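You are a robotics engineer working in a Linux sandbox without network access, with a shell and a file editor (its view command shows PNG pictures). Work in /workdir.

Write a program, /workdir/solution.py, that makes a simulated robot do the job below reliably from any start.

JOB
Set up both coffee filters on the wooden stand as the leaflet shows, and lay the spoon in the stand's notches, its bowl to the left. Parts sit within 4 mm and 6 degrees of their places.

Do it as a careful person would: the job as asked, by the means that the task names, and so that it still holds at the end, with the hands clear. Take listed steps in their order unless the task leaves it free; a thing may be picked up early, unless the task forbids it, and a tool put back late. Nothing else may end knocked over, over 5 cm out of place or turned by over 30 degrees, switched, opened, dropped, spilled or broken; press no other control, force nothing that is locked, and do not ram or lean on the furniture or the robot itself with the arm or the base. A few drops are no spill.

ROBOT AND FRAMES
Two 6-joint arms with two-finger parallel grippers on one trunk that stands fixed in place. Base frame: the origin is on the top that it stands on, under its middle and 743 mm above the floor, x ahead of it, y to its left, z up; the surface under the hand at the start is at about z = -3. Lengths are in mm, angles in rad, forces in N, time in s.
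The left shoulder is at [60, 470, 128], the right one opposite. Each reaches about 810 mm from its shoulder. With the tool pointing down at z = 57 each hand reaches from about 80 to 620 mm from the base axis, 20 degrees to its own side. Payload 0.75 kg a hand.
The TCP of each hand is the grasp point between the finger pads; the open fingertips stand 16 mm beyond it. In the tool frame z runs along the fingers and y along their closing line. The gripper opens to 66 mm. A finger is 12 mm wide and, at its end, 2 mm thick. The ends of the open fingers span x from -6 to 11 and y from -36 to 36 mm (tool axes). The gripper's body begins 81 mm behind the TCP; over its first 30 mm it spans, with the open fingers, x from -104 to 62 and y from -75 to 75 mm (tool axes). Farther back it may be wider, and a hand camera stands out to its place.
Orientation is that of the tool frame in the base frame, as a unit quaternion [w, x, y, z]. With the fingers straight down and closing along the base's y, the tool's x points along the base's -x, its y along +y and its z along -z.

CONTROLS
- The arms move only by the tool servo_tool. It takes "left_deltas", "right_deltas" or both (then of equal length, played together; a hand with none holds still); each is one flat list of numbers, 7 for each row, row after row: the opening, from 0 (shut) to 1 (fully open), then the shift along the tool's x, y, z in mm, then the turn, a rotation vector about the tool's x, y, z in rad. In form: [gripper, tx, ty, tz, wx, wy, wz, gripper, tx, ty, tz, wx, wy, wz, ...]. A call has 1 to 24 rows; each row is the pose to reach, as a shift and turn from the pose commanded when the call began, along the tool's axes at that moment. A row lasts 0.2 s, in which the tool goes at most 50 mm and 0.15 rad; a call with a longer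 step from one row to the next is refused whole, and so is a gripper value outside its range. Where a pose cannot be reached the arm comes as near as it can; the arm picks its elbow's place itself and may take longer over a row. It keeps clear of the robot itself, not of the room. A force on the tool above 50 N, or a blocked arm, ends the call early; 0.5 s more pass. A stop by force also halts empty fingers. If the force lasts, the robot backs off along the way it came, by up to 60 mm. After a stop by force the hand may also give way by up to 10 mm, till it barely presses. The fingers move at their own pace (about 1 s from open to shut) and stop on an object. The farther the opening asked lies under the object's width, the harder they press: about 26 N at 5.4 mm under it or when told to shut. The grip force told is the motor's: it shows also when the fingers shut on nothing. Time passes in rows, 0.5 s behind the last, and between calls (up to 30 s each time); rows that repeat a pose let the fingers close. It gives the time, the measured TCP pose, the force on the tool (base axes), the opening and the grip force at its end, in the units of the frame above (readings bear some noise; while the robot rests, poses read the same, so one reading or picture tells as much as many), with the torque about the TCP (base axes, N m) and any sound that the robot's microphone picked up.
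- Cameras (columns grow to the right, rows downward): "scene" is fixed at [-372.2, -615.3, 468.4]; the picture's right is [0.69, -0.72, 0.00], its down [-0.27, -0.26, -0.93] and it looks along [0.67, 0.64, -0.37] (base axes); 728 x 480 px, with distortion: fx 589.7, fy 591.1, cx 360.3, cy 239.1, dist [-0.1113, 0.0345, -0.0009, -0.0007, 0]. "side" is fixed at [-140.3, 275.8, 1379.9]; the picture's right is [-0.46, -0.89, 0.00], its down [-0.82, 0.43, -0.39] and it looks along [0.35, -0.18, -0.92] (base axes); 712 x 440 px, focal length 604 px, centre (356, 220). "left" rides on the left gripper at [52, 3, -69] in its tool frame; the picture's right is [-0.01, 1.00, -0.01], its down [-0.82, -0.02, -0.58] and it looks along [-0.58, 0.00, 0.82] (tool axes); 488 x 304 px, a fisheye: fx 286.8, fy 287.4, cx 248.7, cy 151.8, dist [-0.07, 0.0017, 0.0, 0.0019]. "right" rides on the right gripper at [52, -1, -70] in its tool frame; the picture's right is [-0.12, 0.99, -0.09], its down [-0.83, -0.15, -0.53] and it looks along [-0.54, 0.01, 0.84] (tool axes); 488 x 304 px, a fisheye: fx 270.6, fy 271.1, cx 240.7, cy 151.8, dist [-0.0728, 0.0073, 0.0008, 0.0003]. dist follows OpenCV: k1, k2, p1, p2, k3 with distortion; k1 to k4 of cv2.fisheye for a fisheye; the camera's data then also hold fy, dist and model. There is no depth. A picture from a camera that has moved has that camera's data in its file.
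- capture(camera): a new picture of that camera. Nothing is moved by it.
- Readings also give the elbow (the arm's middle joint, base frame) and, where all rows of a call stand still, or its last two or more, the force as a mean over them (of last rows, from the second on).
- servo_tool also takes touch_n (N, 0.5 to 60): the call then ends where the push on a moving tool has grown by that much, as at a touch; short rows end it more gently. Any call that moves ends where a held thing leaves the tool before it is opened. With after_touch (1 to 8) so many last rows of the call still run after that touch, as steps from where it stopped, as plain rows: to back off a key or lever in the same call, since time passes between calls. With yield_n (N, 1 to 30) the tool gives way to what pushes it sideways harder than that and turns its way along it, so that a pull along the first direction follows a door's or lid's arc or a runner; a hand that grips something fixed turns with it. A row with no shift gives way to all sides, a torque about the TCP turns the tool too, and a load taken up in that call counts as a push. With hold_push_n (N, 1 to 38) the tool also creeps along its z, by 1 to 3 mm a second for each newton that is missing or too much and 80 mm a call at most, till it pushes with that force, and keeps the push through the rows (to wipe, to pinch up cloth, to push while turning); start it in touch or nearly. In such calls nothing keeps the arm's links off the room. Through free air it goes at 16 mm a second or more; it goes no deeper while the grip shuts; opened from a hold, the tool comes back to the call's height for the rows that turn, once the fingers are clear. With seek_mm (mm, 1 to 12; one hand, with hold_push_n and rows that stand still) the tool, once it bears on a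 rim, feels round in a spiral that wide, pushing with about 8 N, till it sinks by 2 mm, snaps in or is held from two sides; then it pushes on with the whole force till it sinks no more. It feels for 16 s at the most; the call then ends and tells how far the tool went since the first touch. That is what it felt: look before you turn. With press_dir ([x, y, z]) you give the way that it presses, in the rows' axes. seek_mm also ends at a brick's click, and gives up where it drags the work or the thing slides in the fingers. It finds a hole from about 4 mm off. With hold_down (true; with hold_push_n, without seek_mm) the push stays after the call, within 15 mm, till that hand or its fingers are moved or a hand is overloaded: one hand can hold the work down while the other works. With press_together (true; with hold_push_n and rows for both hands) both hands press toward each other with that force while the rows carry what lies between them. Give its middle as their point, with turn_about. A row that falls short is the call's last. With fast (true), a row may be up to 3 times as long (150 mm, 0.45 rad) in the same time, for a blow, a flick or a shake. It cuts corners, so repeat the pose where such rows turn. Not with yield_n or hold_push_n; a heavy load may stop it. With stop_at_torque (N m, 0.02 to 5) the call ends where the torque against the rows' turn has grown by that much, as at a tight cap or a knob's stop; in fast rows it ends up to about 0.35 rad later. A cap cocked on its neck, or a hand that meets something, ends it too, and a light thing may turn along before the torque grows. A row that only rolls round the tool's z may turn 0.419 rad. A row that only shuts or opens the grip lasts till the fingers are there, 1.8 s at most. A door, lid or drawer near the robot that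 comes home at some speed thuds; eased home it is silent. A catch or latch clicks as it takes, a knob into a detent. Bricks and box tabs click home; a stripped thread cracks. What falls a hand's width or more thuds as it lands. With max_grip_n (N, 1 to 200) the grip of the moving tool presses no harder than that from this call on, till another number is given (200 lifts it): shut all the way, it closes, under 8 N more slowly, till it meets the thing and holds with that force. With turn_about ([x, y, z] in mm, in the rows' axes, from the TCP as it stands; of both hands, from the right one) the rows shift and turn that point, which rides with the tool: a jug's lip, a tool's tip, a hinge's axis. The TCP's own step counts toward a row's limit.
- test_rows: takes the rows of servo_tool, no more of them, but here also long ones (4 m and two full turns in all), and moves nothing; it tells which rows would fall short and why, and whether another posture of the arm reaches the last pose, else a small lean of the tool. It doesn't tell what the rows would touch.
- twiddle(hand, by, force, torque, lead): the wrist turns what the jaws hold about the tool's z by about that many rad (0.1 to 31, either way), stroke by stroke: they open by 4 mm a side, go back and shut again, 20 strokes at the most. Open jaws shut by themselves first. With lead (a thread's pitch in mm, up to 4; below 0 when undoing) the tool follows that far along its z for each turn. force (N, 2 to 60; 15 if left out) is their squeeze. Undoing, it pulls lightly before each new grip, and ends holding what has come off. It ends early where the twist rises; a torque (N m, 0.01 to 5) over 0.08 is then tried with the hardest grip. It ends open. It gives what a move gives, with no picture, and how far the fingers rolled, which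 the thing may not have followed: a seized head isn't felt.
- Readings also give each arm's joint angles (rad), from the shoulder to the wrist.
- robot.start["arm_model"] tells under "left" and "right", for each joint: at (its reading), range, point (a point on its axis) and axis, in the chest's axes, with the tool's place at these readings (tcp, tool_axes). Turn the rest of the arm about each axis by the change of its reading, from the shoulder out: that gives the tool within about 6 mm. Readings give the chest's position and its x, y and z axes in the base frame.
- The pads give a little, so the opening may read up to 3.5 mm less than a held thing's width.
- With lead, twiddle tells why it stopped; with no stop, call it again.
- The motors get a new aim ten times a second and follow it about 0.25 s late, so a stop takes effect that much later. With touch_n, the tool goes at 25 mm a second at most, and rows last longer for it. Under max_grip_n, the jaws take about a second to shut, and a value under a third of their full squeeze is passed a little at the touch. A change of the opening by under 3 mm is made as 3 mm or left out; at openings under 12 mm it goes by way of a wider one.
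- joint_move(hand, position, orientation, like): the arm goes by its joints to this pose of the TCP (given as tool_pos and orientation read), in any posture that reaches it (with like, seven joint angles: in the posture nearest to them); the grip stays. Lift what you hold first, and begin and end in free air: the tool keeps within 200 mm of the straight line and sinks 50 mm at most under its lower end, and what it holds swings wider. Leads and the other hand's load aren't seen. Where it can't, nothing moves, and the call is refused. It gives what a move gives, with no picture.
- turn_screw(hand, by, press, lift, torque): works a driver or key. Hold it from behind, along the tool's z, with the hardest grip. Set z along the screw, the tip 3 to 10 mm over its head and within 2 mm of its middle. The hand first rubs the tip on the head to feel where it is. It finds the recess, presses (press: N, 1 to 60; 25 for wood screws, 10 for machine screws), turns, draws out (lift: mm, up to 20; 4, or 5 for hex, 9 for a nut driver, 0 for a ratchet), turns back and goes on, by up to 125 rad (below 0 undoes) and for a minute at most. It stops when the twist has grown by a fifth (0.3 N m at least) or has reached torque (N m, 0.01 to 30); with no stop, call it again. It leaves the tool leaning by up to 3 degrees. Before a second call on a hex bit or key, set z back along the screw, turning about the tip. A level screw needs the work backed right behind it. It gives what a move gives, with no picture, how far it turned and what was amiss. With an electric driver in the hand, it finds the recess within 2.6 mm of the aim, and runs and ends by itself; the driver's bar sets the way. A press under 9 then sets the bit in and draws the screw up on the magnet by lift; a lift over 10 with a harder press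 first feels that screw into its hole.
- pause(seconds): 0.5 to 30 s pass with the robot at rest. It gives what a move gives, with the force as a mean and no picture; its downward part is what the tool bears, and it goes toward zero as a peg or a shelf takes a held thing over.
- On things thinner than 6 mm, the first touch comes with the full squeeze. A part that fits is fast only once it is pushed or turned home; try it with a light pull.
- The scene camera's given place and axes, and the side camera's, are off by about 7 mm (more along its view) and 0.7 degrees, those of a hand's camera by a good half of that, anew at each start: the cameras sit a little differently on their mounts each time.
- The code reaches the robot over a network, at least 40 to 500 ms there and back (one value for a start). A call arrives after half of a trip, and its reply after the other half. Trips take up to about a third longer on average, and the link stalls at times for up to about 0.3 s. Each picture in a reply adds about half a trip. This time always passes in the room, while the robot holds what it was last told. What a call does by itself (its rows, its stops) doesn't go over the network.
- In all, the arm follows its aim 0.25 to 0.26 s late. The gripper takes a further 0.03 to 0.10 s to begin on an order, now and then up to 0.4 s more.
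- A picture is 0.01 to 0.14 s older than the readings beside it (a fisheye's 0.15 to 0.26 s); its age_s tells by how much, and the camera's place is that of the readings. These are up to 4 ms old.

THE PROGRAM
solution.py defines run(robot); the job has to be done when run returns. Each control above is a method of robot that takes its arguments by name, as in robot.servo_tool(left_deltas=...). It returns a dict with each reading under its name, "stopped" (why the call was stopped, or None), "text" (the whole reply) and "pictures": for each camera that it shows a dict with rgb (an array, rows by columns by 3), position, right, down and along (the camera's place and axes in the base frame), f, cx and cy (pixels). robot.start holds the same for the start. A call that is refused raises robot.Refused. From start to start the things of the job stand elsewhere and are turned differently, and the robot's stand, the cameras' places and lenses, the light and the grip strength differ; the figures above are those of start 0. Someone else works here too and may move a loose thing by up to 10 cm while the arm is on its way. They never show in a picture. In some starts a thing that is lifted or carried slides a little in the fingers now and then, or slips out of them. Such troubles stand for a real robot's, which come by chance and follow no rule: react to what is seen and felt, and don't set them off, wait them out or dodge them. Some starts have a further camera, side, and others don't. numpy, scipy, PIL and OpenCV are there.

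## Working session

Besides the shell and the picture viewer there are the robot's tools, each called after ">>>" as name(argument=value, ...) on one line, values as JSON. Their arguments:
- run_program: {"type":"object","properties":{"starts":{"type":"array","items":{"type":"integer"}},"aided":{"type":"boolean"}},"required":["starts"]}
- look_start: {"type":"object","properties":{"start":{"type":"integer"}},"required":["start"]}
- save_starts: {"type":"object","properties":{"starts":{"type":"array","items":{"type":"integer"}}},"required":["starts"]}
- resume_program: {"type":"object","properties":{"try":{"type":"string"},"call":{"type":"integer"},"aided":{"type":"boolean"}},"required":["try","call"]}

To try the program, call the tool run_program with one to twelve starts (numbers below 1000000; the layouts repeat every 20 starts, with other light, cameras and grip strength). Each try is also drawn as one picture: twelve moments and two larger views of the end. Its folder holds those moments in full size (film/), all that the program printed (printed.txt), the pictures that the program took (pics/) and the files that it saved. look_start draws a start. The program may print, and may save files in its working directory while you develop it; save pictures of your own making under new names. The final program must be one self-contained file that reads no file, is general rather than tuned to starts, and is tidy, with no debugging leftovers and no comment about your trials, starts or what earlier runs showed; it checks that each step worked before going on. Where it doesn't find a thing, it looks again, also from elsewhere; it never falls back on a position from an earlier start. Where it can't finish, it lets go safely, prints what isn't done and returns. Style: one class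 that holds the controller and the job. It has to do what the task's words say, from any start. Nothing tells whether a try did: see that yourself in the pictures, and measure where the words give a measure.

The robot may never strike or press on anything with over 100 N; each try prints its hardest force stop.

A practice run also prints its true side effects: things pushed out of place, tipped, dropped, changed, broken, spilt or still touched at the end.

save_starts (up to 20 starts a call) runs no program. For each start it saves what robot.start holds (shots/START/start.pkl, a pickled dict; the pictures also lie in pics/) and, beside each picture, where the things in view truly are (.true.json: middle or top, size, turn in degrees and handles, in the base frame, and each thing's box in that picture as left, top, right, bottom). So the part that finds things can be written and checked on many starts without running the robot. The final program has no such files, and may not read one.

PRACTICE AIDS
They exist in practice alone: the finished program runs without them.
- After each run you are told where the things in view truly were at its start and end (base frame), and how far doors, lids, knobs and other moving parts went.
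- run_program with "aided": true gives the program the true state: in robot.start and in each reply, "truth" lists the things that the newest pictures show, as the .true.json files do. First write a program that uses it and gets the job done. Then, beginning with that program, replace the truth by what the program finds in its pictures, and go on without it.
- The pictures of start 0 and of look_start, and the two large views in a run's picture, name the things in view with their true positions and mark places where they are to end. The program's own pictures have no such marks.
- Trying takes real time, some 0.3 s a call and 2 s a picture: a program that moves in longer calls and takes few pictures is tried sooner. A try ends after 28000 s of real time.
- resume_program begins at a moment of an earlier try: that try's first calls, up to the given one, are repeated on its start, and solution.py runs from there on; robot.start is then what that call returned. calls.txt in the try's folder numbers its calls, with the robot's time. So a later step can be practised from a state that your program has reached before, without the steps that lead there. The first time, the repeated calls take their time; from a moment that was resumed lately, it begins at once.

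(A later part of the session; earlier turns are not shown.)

View /workdir/tmp/m.png

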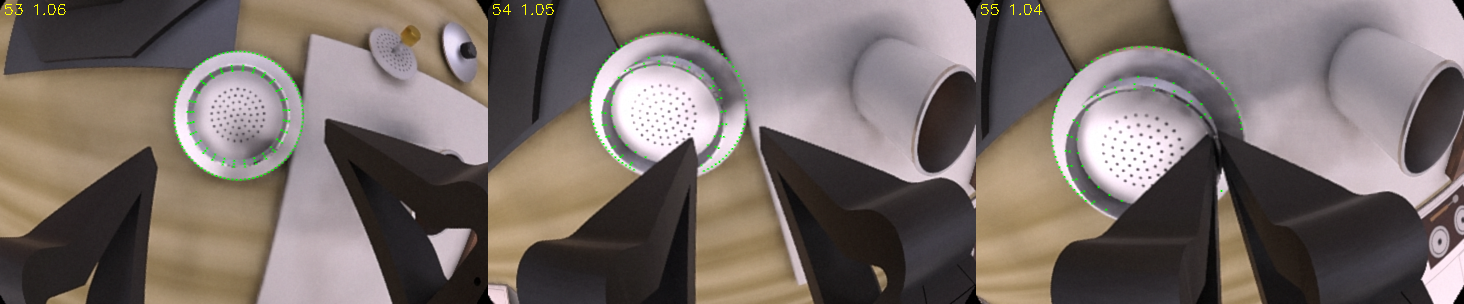

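```bash
cd /workdir && wc -l src/*.py && cat mk && cat src/10_head.py src/20_geo.py
```

```text
   57 src/10_head.py
  227 src/20_geo.py
  256 src/30_fit.py
  156 src/35_find.py
  107 src/40_cal.py
  157 src/50_plan.py
  373 src/70_ctl.py
 1333 total
#!/bin/bash
# ./mk [hook files] : builds main.py (with #DEV lines), final.py (without) and solution.py (main + hooks, or final)
cd /workdir; cat src/*.py > main.py; grep -v '#DEV' main.py > final.py
if [ $# -gt 0 ]; then cat main.py "$@" > solution.py; else cp final.py solution.py; fi
python3 -c "import ast;ast.parse(open('solution.py').read());ast.parse(open('final.py').read())"
"""Set up two drip coffee filters and their spoon on the wooden stand.

The arms first photograph the table and calibrate themselves from those pictures.
Every thing is then found, grasped, set down and checked by fitting its known edges
to pictures of the hand cameras. Lengths are in mm, angles in rad, poses are 4 x 4.
"""
from contextlib import suppress
from functools import cache
from itertools import chain, combinations, permutations, product
from types import SimpleNamespace as Record

import cv2
import numpy as np
from numpy.linalg import inv, norm
from scipy import fft, ndimage, sparse
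from scipy.sparse.csgraph import connected_components
from scipy.spatial.transform import Rotation

DEG = np.pi / 180
X, Y, Z = np.eye(3)

# The robot.
MOVING_JOINTS = [0, 1, 3, 4, 5, 6]
JOINT_PLAY = np.array([0.12, 0.75, 0.5, 0.17, 0.27, 0.3]) * DEG  # lag by friction, each way
TOOL_DOWN = np.diag([-1.0, 1.0, -1.0, 1.0])
FINGERTIP = np.array([3.0, 0.0, 16.0])
# Cuts through a finger: z, x from, x to, and y from, y to counted from the pad's end.
FINGER = np.array([[16, -1.8, 7.8, 0, 2.3], [6, -6.3, 9.7, 1.4, 7], [-4, -10.8, 11.6, 2.8, 11.7],
                   [-14, -15.3, 13.4, 4.2, 16.3], [-25, -20.2, 15.5, 5.8, 21.5],
                   [-31, -23, 18, 6, 24], [-38, -27, 23, 6.5, 26], [-46, -30, 27, 7, 28],
                   [-58, -26, 24, 7, 28], [-75, -24, 20, 7, 30]])
# The rest of the hand, as boxes in the tool's frame: rail, two cameras, wrist.
HAND = [((-32, 25), (-75, 75), (-99, -75)), ((30, 62), (-14, 14), (-92, -68)),
        ((-104, -32), (-25, 25), (-135, -95)), ((-35, 35), (-35, 35), (-230, -110))]
FULL_OPENING = 66.0
# Expected errors of an arm: joint zeros, base turn and shift, camera turn and shift.
ARM_SPREAD = np.r_[np.array([1.3, 0.2, 0.25, 3, 2.2, 2.5]) * DEG,
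                   [0.15 * DEG] * 3, [1.6] * 3, [0.2 * DEG] * 3, [0.2] * 3]
VIEW_SPREAD = np.r_[[0.04 * DEG] * 3, [0.2] * 3]  # of one picture's camera pose
PIXEL = 1 / 280  # the angle that a pixel spans
# Survey poses: bearing, distance, height, twist and pitch, for the right arm, in degrees and mm.
SURVEY = [(55, 440, 260, -20, 0), (65, 440, 230, -60, 0), (65, 440, 250, -85, 15),
          (20, 380, 280, -60, -15), (20, 340, 280, -60, 12), (10, 340, 280, -60, 12),
          (60, 220, 280, -30, 12), (35, 320, 220, 0, -15), (30, 220, 280, 30, 12),
          (0, 280, 280, 60, 12), (80, 220, 280, 120, 25), (60, 280, 280, 120, 25),
          (60, 340, 280, 90, 25), (60, 400, 280, 60, 0), (60, 280, 280, 60, 12), (45, 280, 280, 30, 12)]
PARKING = (0, 280, 280, 30, 0)

# The things, at their usual size.
RECESSES = np.array([[-56.0, 18, 10], [56, 18, 10]])
NOTCHES = np.array([25, -47, 17.5])
# The part of the table that is searched: its corner, the size of a cell and the cells each way.
MAP_CORNER, MAP_CELL, MAP_SIZE = np.array([-130.0, -640]), 2.0, (400, 640)
BOARD = 9.5  # thickness of the board under the stand
LIKE = 0.72  # least likeness at which a thing counts as found
FAINT = 0.48  # least likeness at which a thing counts as still being where it is expected
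HOVER = 22.0  # how far over a thing free travel ends


# ---------------------------------------------------------------- poses and kinematics

def pose(turn=(0, 0, 0), shift=(0, 0, 0)):
    """Poses from rotation vectors and positions."""
    turn, shift = np.broadcast_arrays(np.asarray(turn, float), np.asarray(shift, float))
    result = np.tile(np.eye(4), turn.shape[:-1] + (1, 1))
    matrices = Rotation.from_rotvec(turn.reshape(-1, 3).copy()).as_matrix()
    result[..., :3, :3] = matrices.reshape(turn.shape + (3,))
    result[..., :3, 3] = shift
    return result


def turn_of(poses):
    """Rotation vectors of poses."""
    vectors = Rotation.from_matrix(poses[..., :3, :3].reshape(-1, 3, 3)).as_rotvec()
    return vectors.reshape(poses.shape[:-2] + (3,))


def moved(poses, shift):
    """Poses shifted along the base's axes."""
    return pose(shift=shift) @ poses


def about(point, motion):
    """The motion, with its turn made about the point."""
    return pose(shift=point) @ motion @ pose(shift=-np.asarray(point))


def transform(poses, points):
    return points @ np.swapaxes(poses[..., :3, :3], -1, -2) + poses[..., None, :3, 3]


def unit(vectors):
    return vectors / np.maximum(norm(vectors, axis=-1, keepdims=True), 1e-12)


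def wrap(angle):
    return (angle + np.pi) % (2 * np.pi) - np.pi


def bearing(vectors):
    return np.arctan2(vectors[..., 1], vectors[..., 0])


def tilt_of(frame):
    return np.arccos(np.clip(frame[2, 2], -1, 1))


def forward(arm, joints):
    """Tool poses of the nominal arm, and how they turn and shift with each joint."""
    turns = pose(arm.axes * (joints - arm.at)[..., None])
    links = about(arm.points, turns)
    frame, axes, points = np.tile(np.eye(4), joints.shape[:-1] + (1, 1)), [], []
    for j in range(6):
        axes.append(frame[..., :3, :3] @ arm.axes[j])
        points.append(frame[..., :3, :3] @ arm.points[j] + frame[..., :3, 3])
        frame = frame @ links[..., j, :, :]
    tool, axes, points = frame @ arm.tool, np.stack(axes, -2), np.stack(points, -2)
    twists = np.concatenate([axes, np.cross(axes, tool[..., None, :3, 3] - points)], -1)
    return tool, np.swapaxes(twists, -1, -2)


def backward(arm, tools, guess):
    """Joint angles of the nominal arm for tool poses, and which of them were found."""
    joints = np.array(np.broadcast_to(guess, tools.shape[:-2] + (6,)))
    weight = np.array([200.0, 200, 200, 1, 1, 1])
    for _ in range(20):
        reached, jacobian = forward(arm, joints)
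        error = weight * np.concatenate([turn_of(tools @ inv(reached)),
                                         (tools - reached)[..., :3, 3]], -1)
        found = np.abs(error).max(-1) < 0.02
        if found.all():
            break
        rows = np.swapaxes(jacobian, -1, -2) * weight
        normal = rows @ np.swapaxes(rows, -1, -2) + 10 * np.eye(6)
        step = np.linalg.solve(normal, rows @ error[..., None])[..., 0]
        joints += step / np.maximum(1, 2 * np.abs(step).max(-1, keepdims=True))
    return joints, found


def base_error(arm):
    return about(arm.points[0], pose(arm.errors[6:9], arm.errors[9:12]))


def tool_at(arm, joints):
    """Where the tool truly is at these joint readings."""
    return base_error(arm) @ forward(arm, joints + arm.errors[:6])[0]


def camera_on_tool(arm):
    return about(FINGERTIP, pose(arm.errors[12:15], arm.errors[15:])) @ arm.mount


def to_polar(arm, tools):
    """Tool poses as bearing and distance from the shoulder, height, twist and two leans."""
    outward = tools[..., :3, 3] - arm.points[1]
    level = tools @ TOOL_DOWN
    heading = np.arctan2(level[..., 1, 0] - level[..., 0, 1], level[..., 0, 0] + level[..., 1, 1])
    lean = turn_of(pose(-heading[..., None] * Z) @ level)
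    return np.stack([bearing(outward), norm(outward[..., :2], axis=-1), tools[..., 2, 3],
                     wrap(heading - bearing(outward)), lean[..., 0], lean[..., 1]], -1)


def from_polar(arm, polar):
    angle, distance, height, twist, roll, pitch = np.moveaxis(np.asarray(polar)[..., None], -2, 0)
    place = arm.points[1] * (X + Y) + distance * (np.cos(angle) * X + np.sin(angle) * Y) + height * Z
    return pose((angle + twist) * Z, place) @ pose(roll * X + pitch * Y) @ TOOL_DOWN


def joints_for(arm, tools):
    """Joint readings that truly bring the tool to these poses, and their room to the limits."""
    nominal = inv(base_error(arm)) @ tools
    polar = to_polar(arm, nominal)
    guess = np.tile([0, 0.2, 1.5, 0, 1.4, 0], tools.shape[:-2] + (1,))
    guess[..., 0], guess[..., 5] = -arm.side * polar[..., 0], arm.side * polar[..., 3]
    joints, found = backward(arm, nominal, guess)
    joints -= arm.errors[:6]
    room = np.minimum(joints - arm.limits[:, 0], arm.limits[:, 1] - joints).min(-1)
    return joints, np.where(found, room, -1.0)


def read_tool(reading, name):
    w, x, y, z = reading[name + "_orientation"]
    return pose(Rotation.from_quat([x, y, z, w]).as_rotvec(), reading[name + "_tool_pos"])


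def read_camera(picture):
    axes = np.transpose([picture["right"], picture["down"], picture["along"]])
    return pose(Rotation.from_matrix(axes).as_rotvec(), picture["position"])


def make_arm(start, name):
    model, chest = start["arm_model"][name], np.array(start["chest position"])
    at, limits, points, axes = (np.array(model[key], float)[MOVING_JOINTS]
                                for key in ("at", "range", "point", "axis"))
    limits += [0.05, -0.05]
    limits[[2, 4], 0] = 0.5, 0.3  # keep elbow and wrist bent
    turn = Rotation.from_matrix(np.transpose(model["tool_axes"])).as_rotvec()
    mount = inv(read_tool(start, name)) @ read_camera(start["pictures"][name])
    return Record(name=name, side=1 if name == "left" else -1, at=at, limits=limits,
                  points=points + chest, axes=unit(axes), tool=pose(turn, model["tcp"] + chest),
                  told_mount=mount, mount=mount,
                  errors=np.zeros(len(ARM_SPREAD)), joints=at.copy(), lead=np.zeros(6),
                  opening=FULL_OPENING, width=start[name + "_gripper_width"], load=None, hold=None, origin=None, parked=False)


# ---------------------------------------------------------------- hand cameras

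def distortion(lens, angle):
    return 1 + sum(k * angle ** (2 * n + 2) for n, k in enumerate(lens.dist))


def project(lens, camera, points):
    """Pixels of points, given in the same frame as the camera's pose."""
    local = (points - camera[:3, 3]) @ camera[:3, :3]
    angle = np.minimum(np.arctan2(norm(local[..., :2], axis=-1), local[..., 2]), 1.5)
    return unit(local[..., :2]) * (angle * distortion(lens, angle))[..., None] * lens.focal + lens.centre


def sight_lines(lens, pixels):
    """Unit vectors in the camera's frame through the pixels."""
    flat = (pixels - lens.centre) / lens.focal
    angle = radius = norm(flat, axis=-1, keepdims=True)
    for _ in range(8):
        angle = radius / distortion(lens, angle)
    return np.concatenate([unit(flat) * np.sin(angle), np.cos(angle)], -1)


def sample(image, pixels, mode=cv2.INTER_LINEAR):
    """The image at a two-dimensional array of pixels; zero outside."""
    return cv2.remap(image, pixels.astype(np.float32), None, mode)


def finger_corners(width):
    """Corners of the cuts through both fingers, as finger x cut x corner x 3."""
    return np.array([[[(x, side * (width / 2 + 0.15 + y), z) for x in (x0, x1) for y in (y0, y1)]
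                      for z, x0, x1, y0, y1 in FINGER] for side in (-1, 1)])


def free_pixels(view):
    """The part of a picture that the fingers and the lens's rim leave free."""
    rows, columns = view.tone.shape[:2]
    free = np.zeros((rows, columns), np.uint8)
    cv2.circle(free, (columns // 2, rows // 2), int(0.53 * columns), 1, -1)
    for finger in project(view.lens, camera_on_tool(view.arm), finger_corners(view.width)):
        for cuts in zip(finger, finger[1:]):
            cv2.fillConvexPoly(free, cv2.convexHull(np.vstack(cuts).round().astype(np.int32)), 0)
    return cv2.erode(free, np.ones((9, 9)), borderValue=0)


def edge_field(tone):
    """Each pixel's edge direction as a doubled angle, of length 1 on clear edges and 0 on none."""
    smooth = cv2.GaussianBlur(tone, (0, 0), 0.6)
    across, down = (cv2.Scharr(smooth, -1, *order, scale=1 / 32) for order in ((1, 0), (0, 1)))
    strength = (across ** 2 + down ** 2).sum(2) + 0.015 ** 2
    return np.dstack([(down ** 2 - across ** 2).sum(2), -2 * (across * down).sum(2)]) / strength[..., None]


def doubled(directions):
    x, y = directions[..., 0], directions[..., 1]
    return np.stack([x * x - y * y, 2 * x * y], -1)


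def make_view(arm, picture):
    lens = Record(focal=np.array([picture["f"], picture["fy"]]), dist=picture["dist"],
                  centre=np.array([picture["cx"], picture["cy"]]))
    view = Record(arm=arm, lens=lens, width=arm.width, hiders=[], rgb=picture["rgb"],
                  tone=np.sqrt(picture["rgb"].astype(np.float32) / 255),
                  joints=backward(arm, read_camera(picture) @ inv(arm.told_mount), arm.joints)[0])
    mask_view(view)
    place_view(view)
    return view


def mask_view(view):
    view.free = free_pixels(view)
    view.field = edge_field(view.tone) * view.free[..., None]


def place_view(view):
    view.tool = tool_at(view.arm, view.joints)
    view.camera = view.tool @ camera_on_tool(view.arm)


HEADINGS = pose(np.arange(0, 360, 15)[:, None] * DEG * Z)
```

```bash
cd /workdir && cat src/70_ctl.py
```

```text
class CoffeeSetter:
    """The controller of both arms and the job. A step that fails raises RuntimeError."""

    def __init__(self, robot):
        self.robot = robot
        self.arms = [make_arm(robot.start, name) for name in ("left", "right")]
        self.fixtures = [Record(kind=TRUNK, frame=np.eye(4), scale=1.0)] + [
            Record(kind=SHOULDER, frame=pose(shift=arm.points[1] * (X + Y)), scale=1.0) for arm in self.arms]
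        self.stand, self.parts, self.stacks, self.overview = None, [], ([], [], []), []

    # ------------------------------------------------------------ moving

    def send(self, arm, steps, **options):
        """Shift the joints' command by each row of steps; tell whether all were played."""
        before, done = arm.joints, np.zeros(6)
        for first in range(0, len(steps), 20):
            chunk = steps[first:first + 20]
            deltas = inv(forward(arm, before + arm.lead + done)[0]) @ forward(arm, before + arm.lead + chunk)[0]
            rows = np.c_[np.full(len(chunk), arm.opening / FULL_OPENING), deltas[:, :3, 3], turn_of(deltas)]
            reply = self.robot.servo_tool(**{arm.name + "_deltas": rows.ravel().tolist()}, **options)
            arm.joints = backward(arm, read_tool(reply, arm.name),
                                  np.array(reply[arm.name + "_joint angles"])[MOVING_JOINTS])[0]
            arm.width, done = reply[arm.name + "_gripper_width"], chunk[-1]
            if reply["stopped"]:
                arm.lead = np.zeros(6)
                return False
        arm.lead = np.clip(arm.lead + done - (arm.joints - before), -JOINT_PLAY, JOINT_PLAY)
        return True

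    def follow(self, arm, path):
        """Run along joint waypoints, leading each joint by its friction."""
        lead, steps = arm.lead, [np.zeros(6)]
        for previous, joints in zip([arm.joints, *path], path):
            lead = np.clip(lead + 3 * (joints - previous), -JOINT_PLAY, JOINT_PLAY)
            steps.append(joints - arm.joints + lead - arm.lead)
        finished = self.send(arm, np.array(steps[1:] + steps[-1:]))
        if finished:
            arm.lead = lead
        return finished

    def travel(self, arm, goal):
        """Move through free air to a tool pose."""
        points, arm.parked = hand_points(max(arm.width, arm.opening)), False
        if arm.load:
            points = np.r_[points, transform(inv(arm.hold), arm.load.scale * arm.load.kind.hull)]
        for _ in range(3):
            legs = plan_route(arm, goal, points, self.things(arm.load))
            if self.follow(arm, np.vstack([timed(arm, leg, 25 if arm.load else 40) for leg in legs])):
                return
            if arm.load:
                self.check_hold(arm)
        raise RuntimeError(f"the {arm.name} arm is held up")

    def creep(self, arm, point, target, within=0.65):
        """Bring a point of the tool to the target, in shifts so small that friction cannot throw it off."""
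        stalls, left = 0, -np.inf
        for _ in range(45):
            error = target - transform(tool_at(arm, arm.joints), point[None])[0]
            if norm(error[:2]) < within and abs(error[2]) < 1.5:
                return
            pressing = error[2] < min(-1.5, left + 0.5) and arm.lead[1] >= JOINT_PLAY[1]
            stalls, left = (stalls + 1) * pressing, error[2]
            if stalls > 3:
                break
            shift = np.r_[0.7 * error[:2] / max(1, norm(error[:2]) / 1.2), np.clip(error[2], -2.5, 2.5)]
            jacobian = forward(arm, arm.joints + arm.errors[:6])[1]
            step = np.linalg.solve(jacobian, np.r_[0, 0, 0, shift])
            step[[1, 2, 4]] /= max(1, abs(jacobian[5, 2:] @ step[2:]) / 2.5)
            if not self.send(arm, np.tile(step, (2, 1))) and arm.load:
                return
        if norm(error / (1.5, 1.5, 4)) > 1:
            raise RuntimeError(f"the {arm.name} hand does not get to its place")

    def heave(self, arm, rise):
        """Raise or lower the tool by the shoulder alone, while friction holds the other joints."""
        turn = rise / forward(arm, arm.joints)[1][5, 1]
        steps = np.tile(-arm.lead, (int(abs(rise) / 3) + 2, 1))
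        steps[:, 1] += np.sign(turn) * JOINT_PLAY[1] + turn * np.minimum(np.linspace(0, 1.2, len(steps)), 1)
        self.send(arm, steps)

    def lift(self, arm, rise):
        """Go straight up; by the shoulder alone where that comes to the same."""
        tool = tool_at(arm, arm.joints)
        if abs(unit(tool[:3, 3] - arm.points[1])[2]) < 0.17:
            self.heave(arm, rise)
        else:
            self.follow(arm, timed(arm, sweep(arm, tool, moved(tool, rise * Z)), 6))

    def grip(self, arm, opening, force=18):
        arm.opening = opening
        self.send(arm, np.zeros((3, 6)), max_grip_n=force)

    def station(self, arm, angle, distance, height, twist, pitch):
        mirror = -arm.side * DEG
        return from_polar(arm, [angle * mirror, distance, height, twist * mirror, 0, pitch * DEG])

    def make_way(self, working=None):
        """Park the arms, but for the working one."""
        for arm in self.arms:
            if arm is not working and not arm.parked:
                self.travel(arm, self.station(arm, *PARKING))
                arm.parked = True

    # ------------------------------------------------------------ seeing

    def things(self, without=None):
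        return [thing for thing in [self.stand] + self.parts + self.fixtures if thing and thing is not without]

    def look(self, arm):
        self.send(arm, np.zeros((3, 6)))
        return make_view(arm, self.robot.capture(camera=arm.name)["pictures"][arm.name])

    def look_from(self, arm, tool):
        self.make_way(arm)
        if not arm.load:
            arm.opening = FULL_OPENING
        self.travel(arm, tool)
        return self.look(arm)

    def look_at(self, arm, thing, like=None, unlike=()):
        like = tool_at(arm, arm.joints) if like is None else like
        return self.look_from(arm, viewpoint(arm, thing, self.things(thing), like, unlike))

    def look_over(self, earlier, twist=0.0):
        """New views from where earlier ones were taken, as far as the way is free."""
        views = []
        for view in sorted(earlier, key=lambda view: view.arm.parked):
            with suppress(RuntimeError):
                views.append(self.look_from(view.arm, view.tool @ pose(twist * Z)))
        return views

    def measure(self, thing, views, spread):
        """The thing as the views show it, behind the things that may hide it."""
        hiders = [other for other in [self.stand] + self.parts if other is not thing and other.kind is not GLASS]
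        views = [changed(view, hiders=hiders) for view in views]
        near = pin_down([thing], views, spread)
        if near.likeness > 0.8:
            return near
        far = pin_down(tilts(thing, 15) if thing.kind.round else [thing], views, 2 * spread)
        return far if far.likeness > near.likeness + 0.2 else near

    def inspect(self, thing):
        """The thing as two close looks from the nearer arm show it."""
        arm = min(self.arms, key=lambda arm: norm(middle_of(thing) - arm.points[1]) + 100 * arm.parked)
        views = [self.look_at(arm, thing)]
        views.append(self.look_at(arm, thing, unlike=views))
        return self.measure(thing, views, doubt(0.3, 3, 4, 0.5) if thing.kind is STAND else doubt(3, 3, 2, 2))

    def survey(self):
        """Photograph the table, calibrate the arms and find the things."""
        for arm in self.arms:
            drawn_in = to_polar(arm, tool_at(arm, arm.joints))
            drawn_in[1:3] = PARKING[1:3]
            self.travel(arm, from_polar(arm, drawn_in))
        for arm in self.arms:
            views = [self.look_from(arm, self.station(arm, *station)) for station in SURVEY]
            fit_mount(arm, views)
            self.overview += views
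        points = calibrate(self.arms, self.overview)
        self.locate_stand(find_stand(self.overview))
        leaflet = find_leaflet(self.overview, points, self.stand)
        room = pose(bearing(leaflet.frame[:3, 0]) * Z, leaflet.frame[:3, 3])
        self.fixtures += [leaflet, Record(kind=ROOM, frame=room, scale=1.0)]
        self.locate_parts(self.overview)
        self.fixtures += [changed(part, kind=SPOON_REST) for part in self.parts if part.kind is SPOON]

    def locate_stand(self, seen):
        """Take the stand to be where it was seen, or else look for it; what is set up goes with it."""
        if seen.likeness < LIKE:
            seen = find_stand(self.look_over(self.overview, 0.3))
        if seen.likeness < FAINT:
            raise RuntimeError("the stand is not to be seen")
        self.stand = self.stand or seen
        motion = seen.frame @ inv(self.stand.frame)
        for thing in chain([self.stand], *self.stacks):
            thing.frame = motion @ thing.frame

    def locate_parts(self, views):
        """Find the missing parts in the views, or else on their seats or in new views."""
        self.parts += find_parts(self.missing(), views, self.stand, self.parts, self.fixtures, LIKE)
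        for sort, side in self.due():
            if self.stacks[side] and sort in self.missing():
                seen = self.inspect(Record(kind=sort, frame=self.seat(sort, side), scale=self.stand.scale))
                self.parts += [seen] * bool(seen.likeness > LIKE)
        for twist, least in ((0.3, 0.65), (-0.3, 0.55)):
            if self.missing():
                views = self.look_over(self.overview, twist)
                self.parts += find_parts(self.missing(), views, self.stand, self.parts, self.fixtures, least)

    def missing(self):
        return [sort for sort in STACK + [SPOON]
                for _ in range(1 + sort.round - sum(part.kind is sort for part in self.parts))]

    def lose(self, thing):
        """Look round for a thing that is not where it should be, and end the step."""
        self.parts = [part for part in self.parts if part is not thing]
        if thing is not self.stand:
            fallen = changed(thing, frame=pose(shift=thing.frame[:3, 3] * (X + Y)))
            self.locate_parts(self.look_over(views_of(fallen, self.overview, 5)))
        raise RuntimeError(f"the {thing.kind.name} was not where it should be")

    def confirm(self, thing, views):
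        """Make sure that a thing is still where it was, and sharpen its place."""
        seen = self.measure(thing, views, doubt(3 if thing.kind.round else 0.7, 3, 3, 1))
        if agreement(seen, views[-1:])[0] < FAINT * thing.kind.clarity:
            self.lose(thing)
        thing.frame = seen.frame

    def check_hold(self, arm):
        """See how the load lies in the fingers, and give the view."""
        load, view = arm.load, self.look(arm)
        load.frame = view.tool @ inv(arm.hold)
        seen = self.measure(load, [view], doubt(3, 3, 2, 2))
        if seen.likeness < FAINT if load.kind is PLATE else arm.width < load.kind.width / 2:
            self.let_go(arm, load)
            self.lose(load)
        if seen.likeness > FAINT:
            load.frame, arm.hold = seen.frame, inv(seen.frame) @ view.tool
        return view

    # ------------------------------------------------------------ handling

    def pick(self, arm, thing, hold):
        """Take the thing and lift it."""
        views = [self.look_at(arm, thing, thing.frame @ hold)]
        self.confirm(thing, views)
        arm.opening = open_width(thing)
        self.travel(arm, moved(thing.frame @ hold, (grip_depth(thing) + HOVER) * Z))
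        self.confirm(thing, views + [self.look(arm)])
        target = transform(thing.frame @ hold, FINGERTIP[None])[0]
        self.creep(arm, FINGERTIP, target + (grip_depth(thing) + 4) * Z)
        self.creep(arm, FINGERTIP, target, 1.0)
        self.grip(arm, 0, 40 if thing.kind is STAND else 18)
        if abs(arm.width + 0.5 - thing.scale * thing.kind.width) > 4:
            self.let_go(arm, thing)
            raise RuntimeError(f"the fingers missed the {thing.kind.name}")
        arm.load, arm.origin, arm.hold = thing, thing.frame, inv(thing.frame) @ tool_at(arm, arm.joints)
        self.lift(arm, 25)
        self.check_hold(arm)

    def hover(self, arm, seat, height):
        """Hold the load level over the seat; give the pose in which it is to come down."""
        load = arm.load
        for _ in range(3):
            (goal,), (cost,) = place_options(arm, load, arm.hold[None], seat, self.things(load))
            if np.isinf(cost):
                raise RuntimeError(f"the {load.kind.name} cannot be set down as it is held")
            self.travel(arm, moved(goal @ arm.hold, height * Z))
            view = self.check_hold(arm)
            if norm(np.cross(load.frame[:3, 2], goal[:3, 2])) < 2.5 * DEG:
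                break
        if load is not self.stand: self.measure(self.stand, [view], doubt(0, 1, 3, 0.3))  #DEV
        return goal

    def place(self, arm, seat):
        """Set the load down on the seat."""
        load, sink = arm.load, arm.load.kind.sink
        for _ in range(3):
            goal = self.hover(arm, seat, sink + HOVER)
            for height in sorted({sink + 4, min(sink, 10) + 4}, reverse=True):
                self.creep(arm, inv(arm.hold)[:3, 3], gate(arm, goal[:3, 3], height, sink))
            self.heave(arm, goal[2, 3] - (tool_at(arm, arm.joints) @ inv(arm.hold))[2, 3] - 4)
            load.frame = tool_at(arm, arm.joints) @ inv(arm.hold)
            if load.kind is not DISC:  # the cup hides it
                self.check_hold(arm)
            if load.frame[2, 3] < goal[2, 3] + 4.5 and tilt_of(inv(goal) @ load.frame) < 7 * DEG:
                return self.let_go(arm, load)
            self.lift(arm, sink + HOVER)
        raise RuntimeError(f"the {load.kind.name} does not go down into its seat")

    def let_go(self, arm, thing):
        """Stop pressing, open the fingers and draw them up off the thing."""
        self.send(arm, np.tile(-(JOINT_PLAY + arm.lead) * np.eye(6)[1], (2, 1)))
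        arm.load = None
        self.grip(arm, release_width(thing))
        self.lift(arm, grip_depth(thing) + 20)

    # ------------------------------------------------------------ the job

    def open_steps(self):
        """What is left to do, in the leaflet's order, as a sort of part and its stack."""
        steps = [*product(STACK, (0, 1)), (SPOON, 2)]
        return [(sort, side) for sort, side in steps if all(part.kind is not sort for part in self.stacks[side])]

    def due(self):
        steps = self.open_steps()
        return [(sort, side) for sort, side in steps if sort is steps[0][0]]

    def seat(self, sort, side):
        """Where a part goes: in the notches, or in the middle of the part beneath."""
        if sort is SPOON:
            return self.stand.frame @ pose(shift=self.stand.scale * NOTCHES)
        stack = self.stacks[side]
        height = sort.rests + sum(part.kind.rests for part in stack)
        seat = self.stand.frame @ pose(shift=self.stand.scale * (RECESSES[side] + height * Z))
        for part in [part for part in stack if part.kind is not DISC][-1:]:
            aside = transform(inv(seat), middle_of(part)[None])[0] * (X + Y)
            seat = seat @ pose(shift=aside - unit(aside) * min(norm(aside), 0.4))
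        return seat

    def face_stand(self):
        """Turn the stand round, so that its notches are in front as on the leaflet."""
        move = plan_move(self.arms, self.stand, self.stand.frame @ pose(np.pi * Z), self.things(self.stand))
        self.pick(move.arm, self.stand, move.hold)
        self.hover(move.arm, move.seat, 100)
        self.place(move.arm, move.seat)
        self.stand.frame = move.seat
        self.locate_stand(self.inspect(self.stand))

    def next_move(self):
        """The best way to set up one more part, leaving a good way for its twin."""
        sort = self.due()[0][0]
        loose = [part for part in self.parts
                 if part.kind is sort and all(part is not other for other in chain(*self.stacks))]
        pairings = [[changed(plan_move(self.arms, part, self.seat(sort, side), self.things(part)), side=side)
                     for part, (_, side) in zip(loose, order)] for order in permutations(self.due())]
        moves = min(pairings, key=lambda moves: sum(min(move.cost, 1000) for move in moves))
        if not any(np.isfinite(move.cost) for move in moves):
            raise RuntimeError(f"no {sort.name} can be brought to its place")
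        return min(moves, key=lambda move: move.cost)

    def set_up(self, move):
        """Bring a part to its seat."""
        if not sits(move.part, move.seat):
            self.pick(move.arm, move.part, move.hold)
            self.place(move.arm, move.seat)
            move.part.frame = move.seat
        self.verify(move.part, move.side)

    def verify(self, part, side):
        """Count a part as set up if it is seen to sit on its seat."""
        seen = self.inspect(part)
        if seen.likeness < FAINT:
            self.lose(part)
        part.frame = seen.frame
        if not sits(part, self.seat(part.kind, side)):
            raise RuntimeError(f"the {part.kind.name} does not sit right")
        self.stacks[side].append(part)

    def put_back(self):
        for arm in self.arms:
            if arm.load:
                self.place(arm, arm.origin)

    def review(self):
        """See that the stand and the top of each stack are still as they were left."""
        self.locate_stand(self.inspect(self.stand))
        for side, stack in enumerate(self.stacks):
            if stack:
                self.verify(stack.pop(), side)

    def work(self):
        for attempt in range(10):
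            try:
                if attempt:
                    self.put_back()
                    self.review()
                if self.stand.frame[0, 1] < 0 and not any(self.stacks):
                    self.face_stand()
                while self.due():
                    self.set_up(self.next_move())
                return self.review()
            except RuntimeError as trouble:
                print(f"Trouble: {trouble}.")


def run(robot):
    setter = CoffeeSetter(robot)
    setter.survey()
    setter.work()
    setter.make_way()
```

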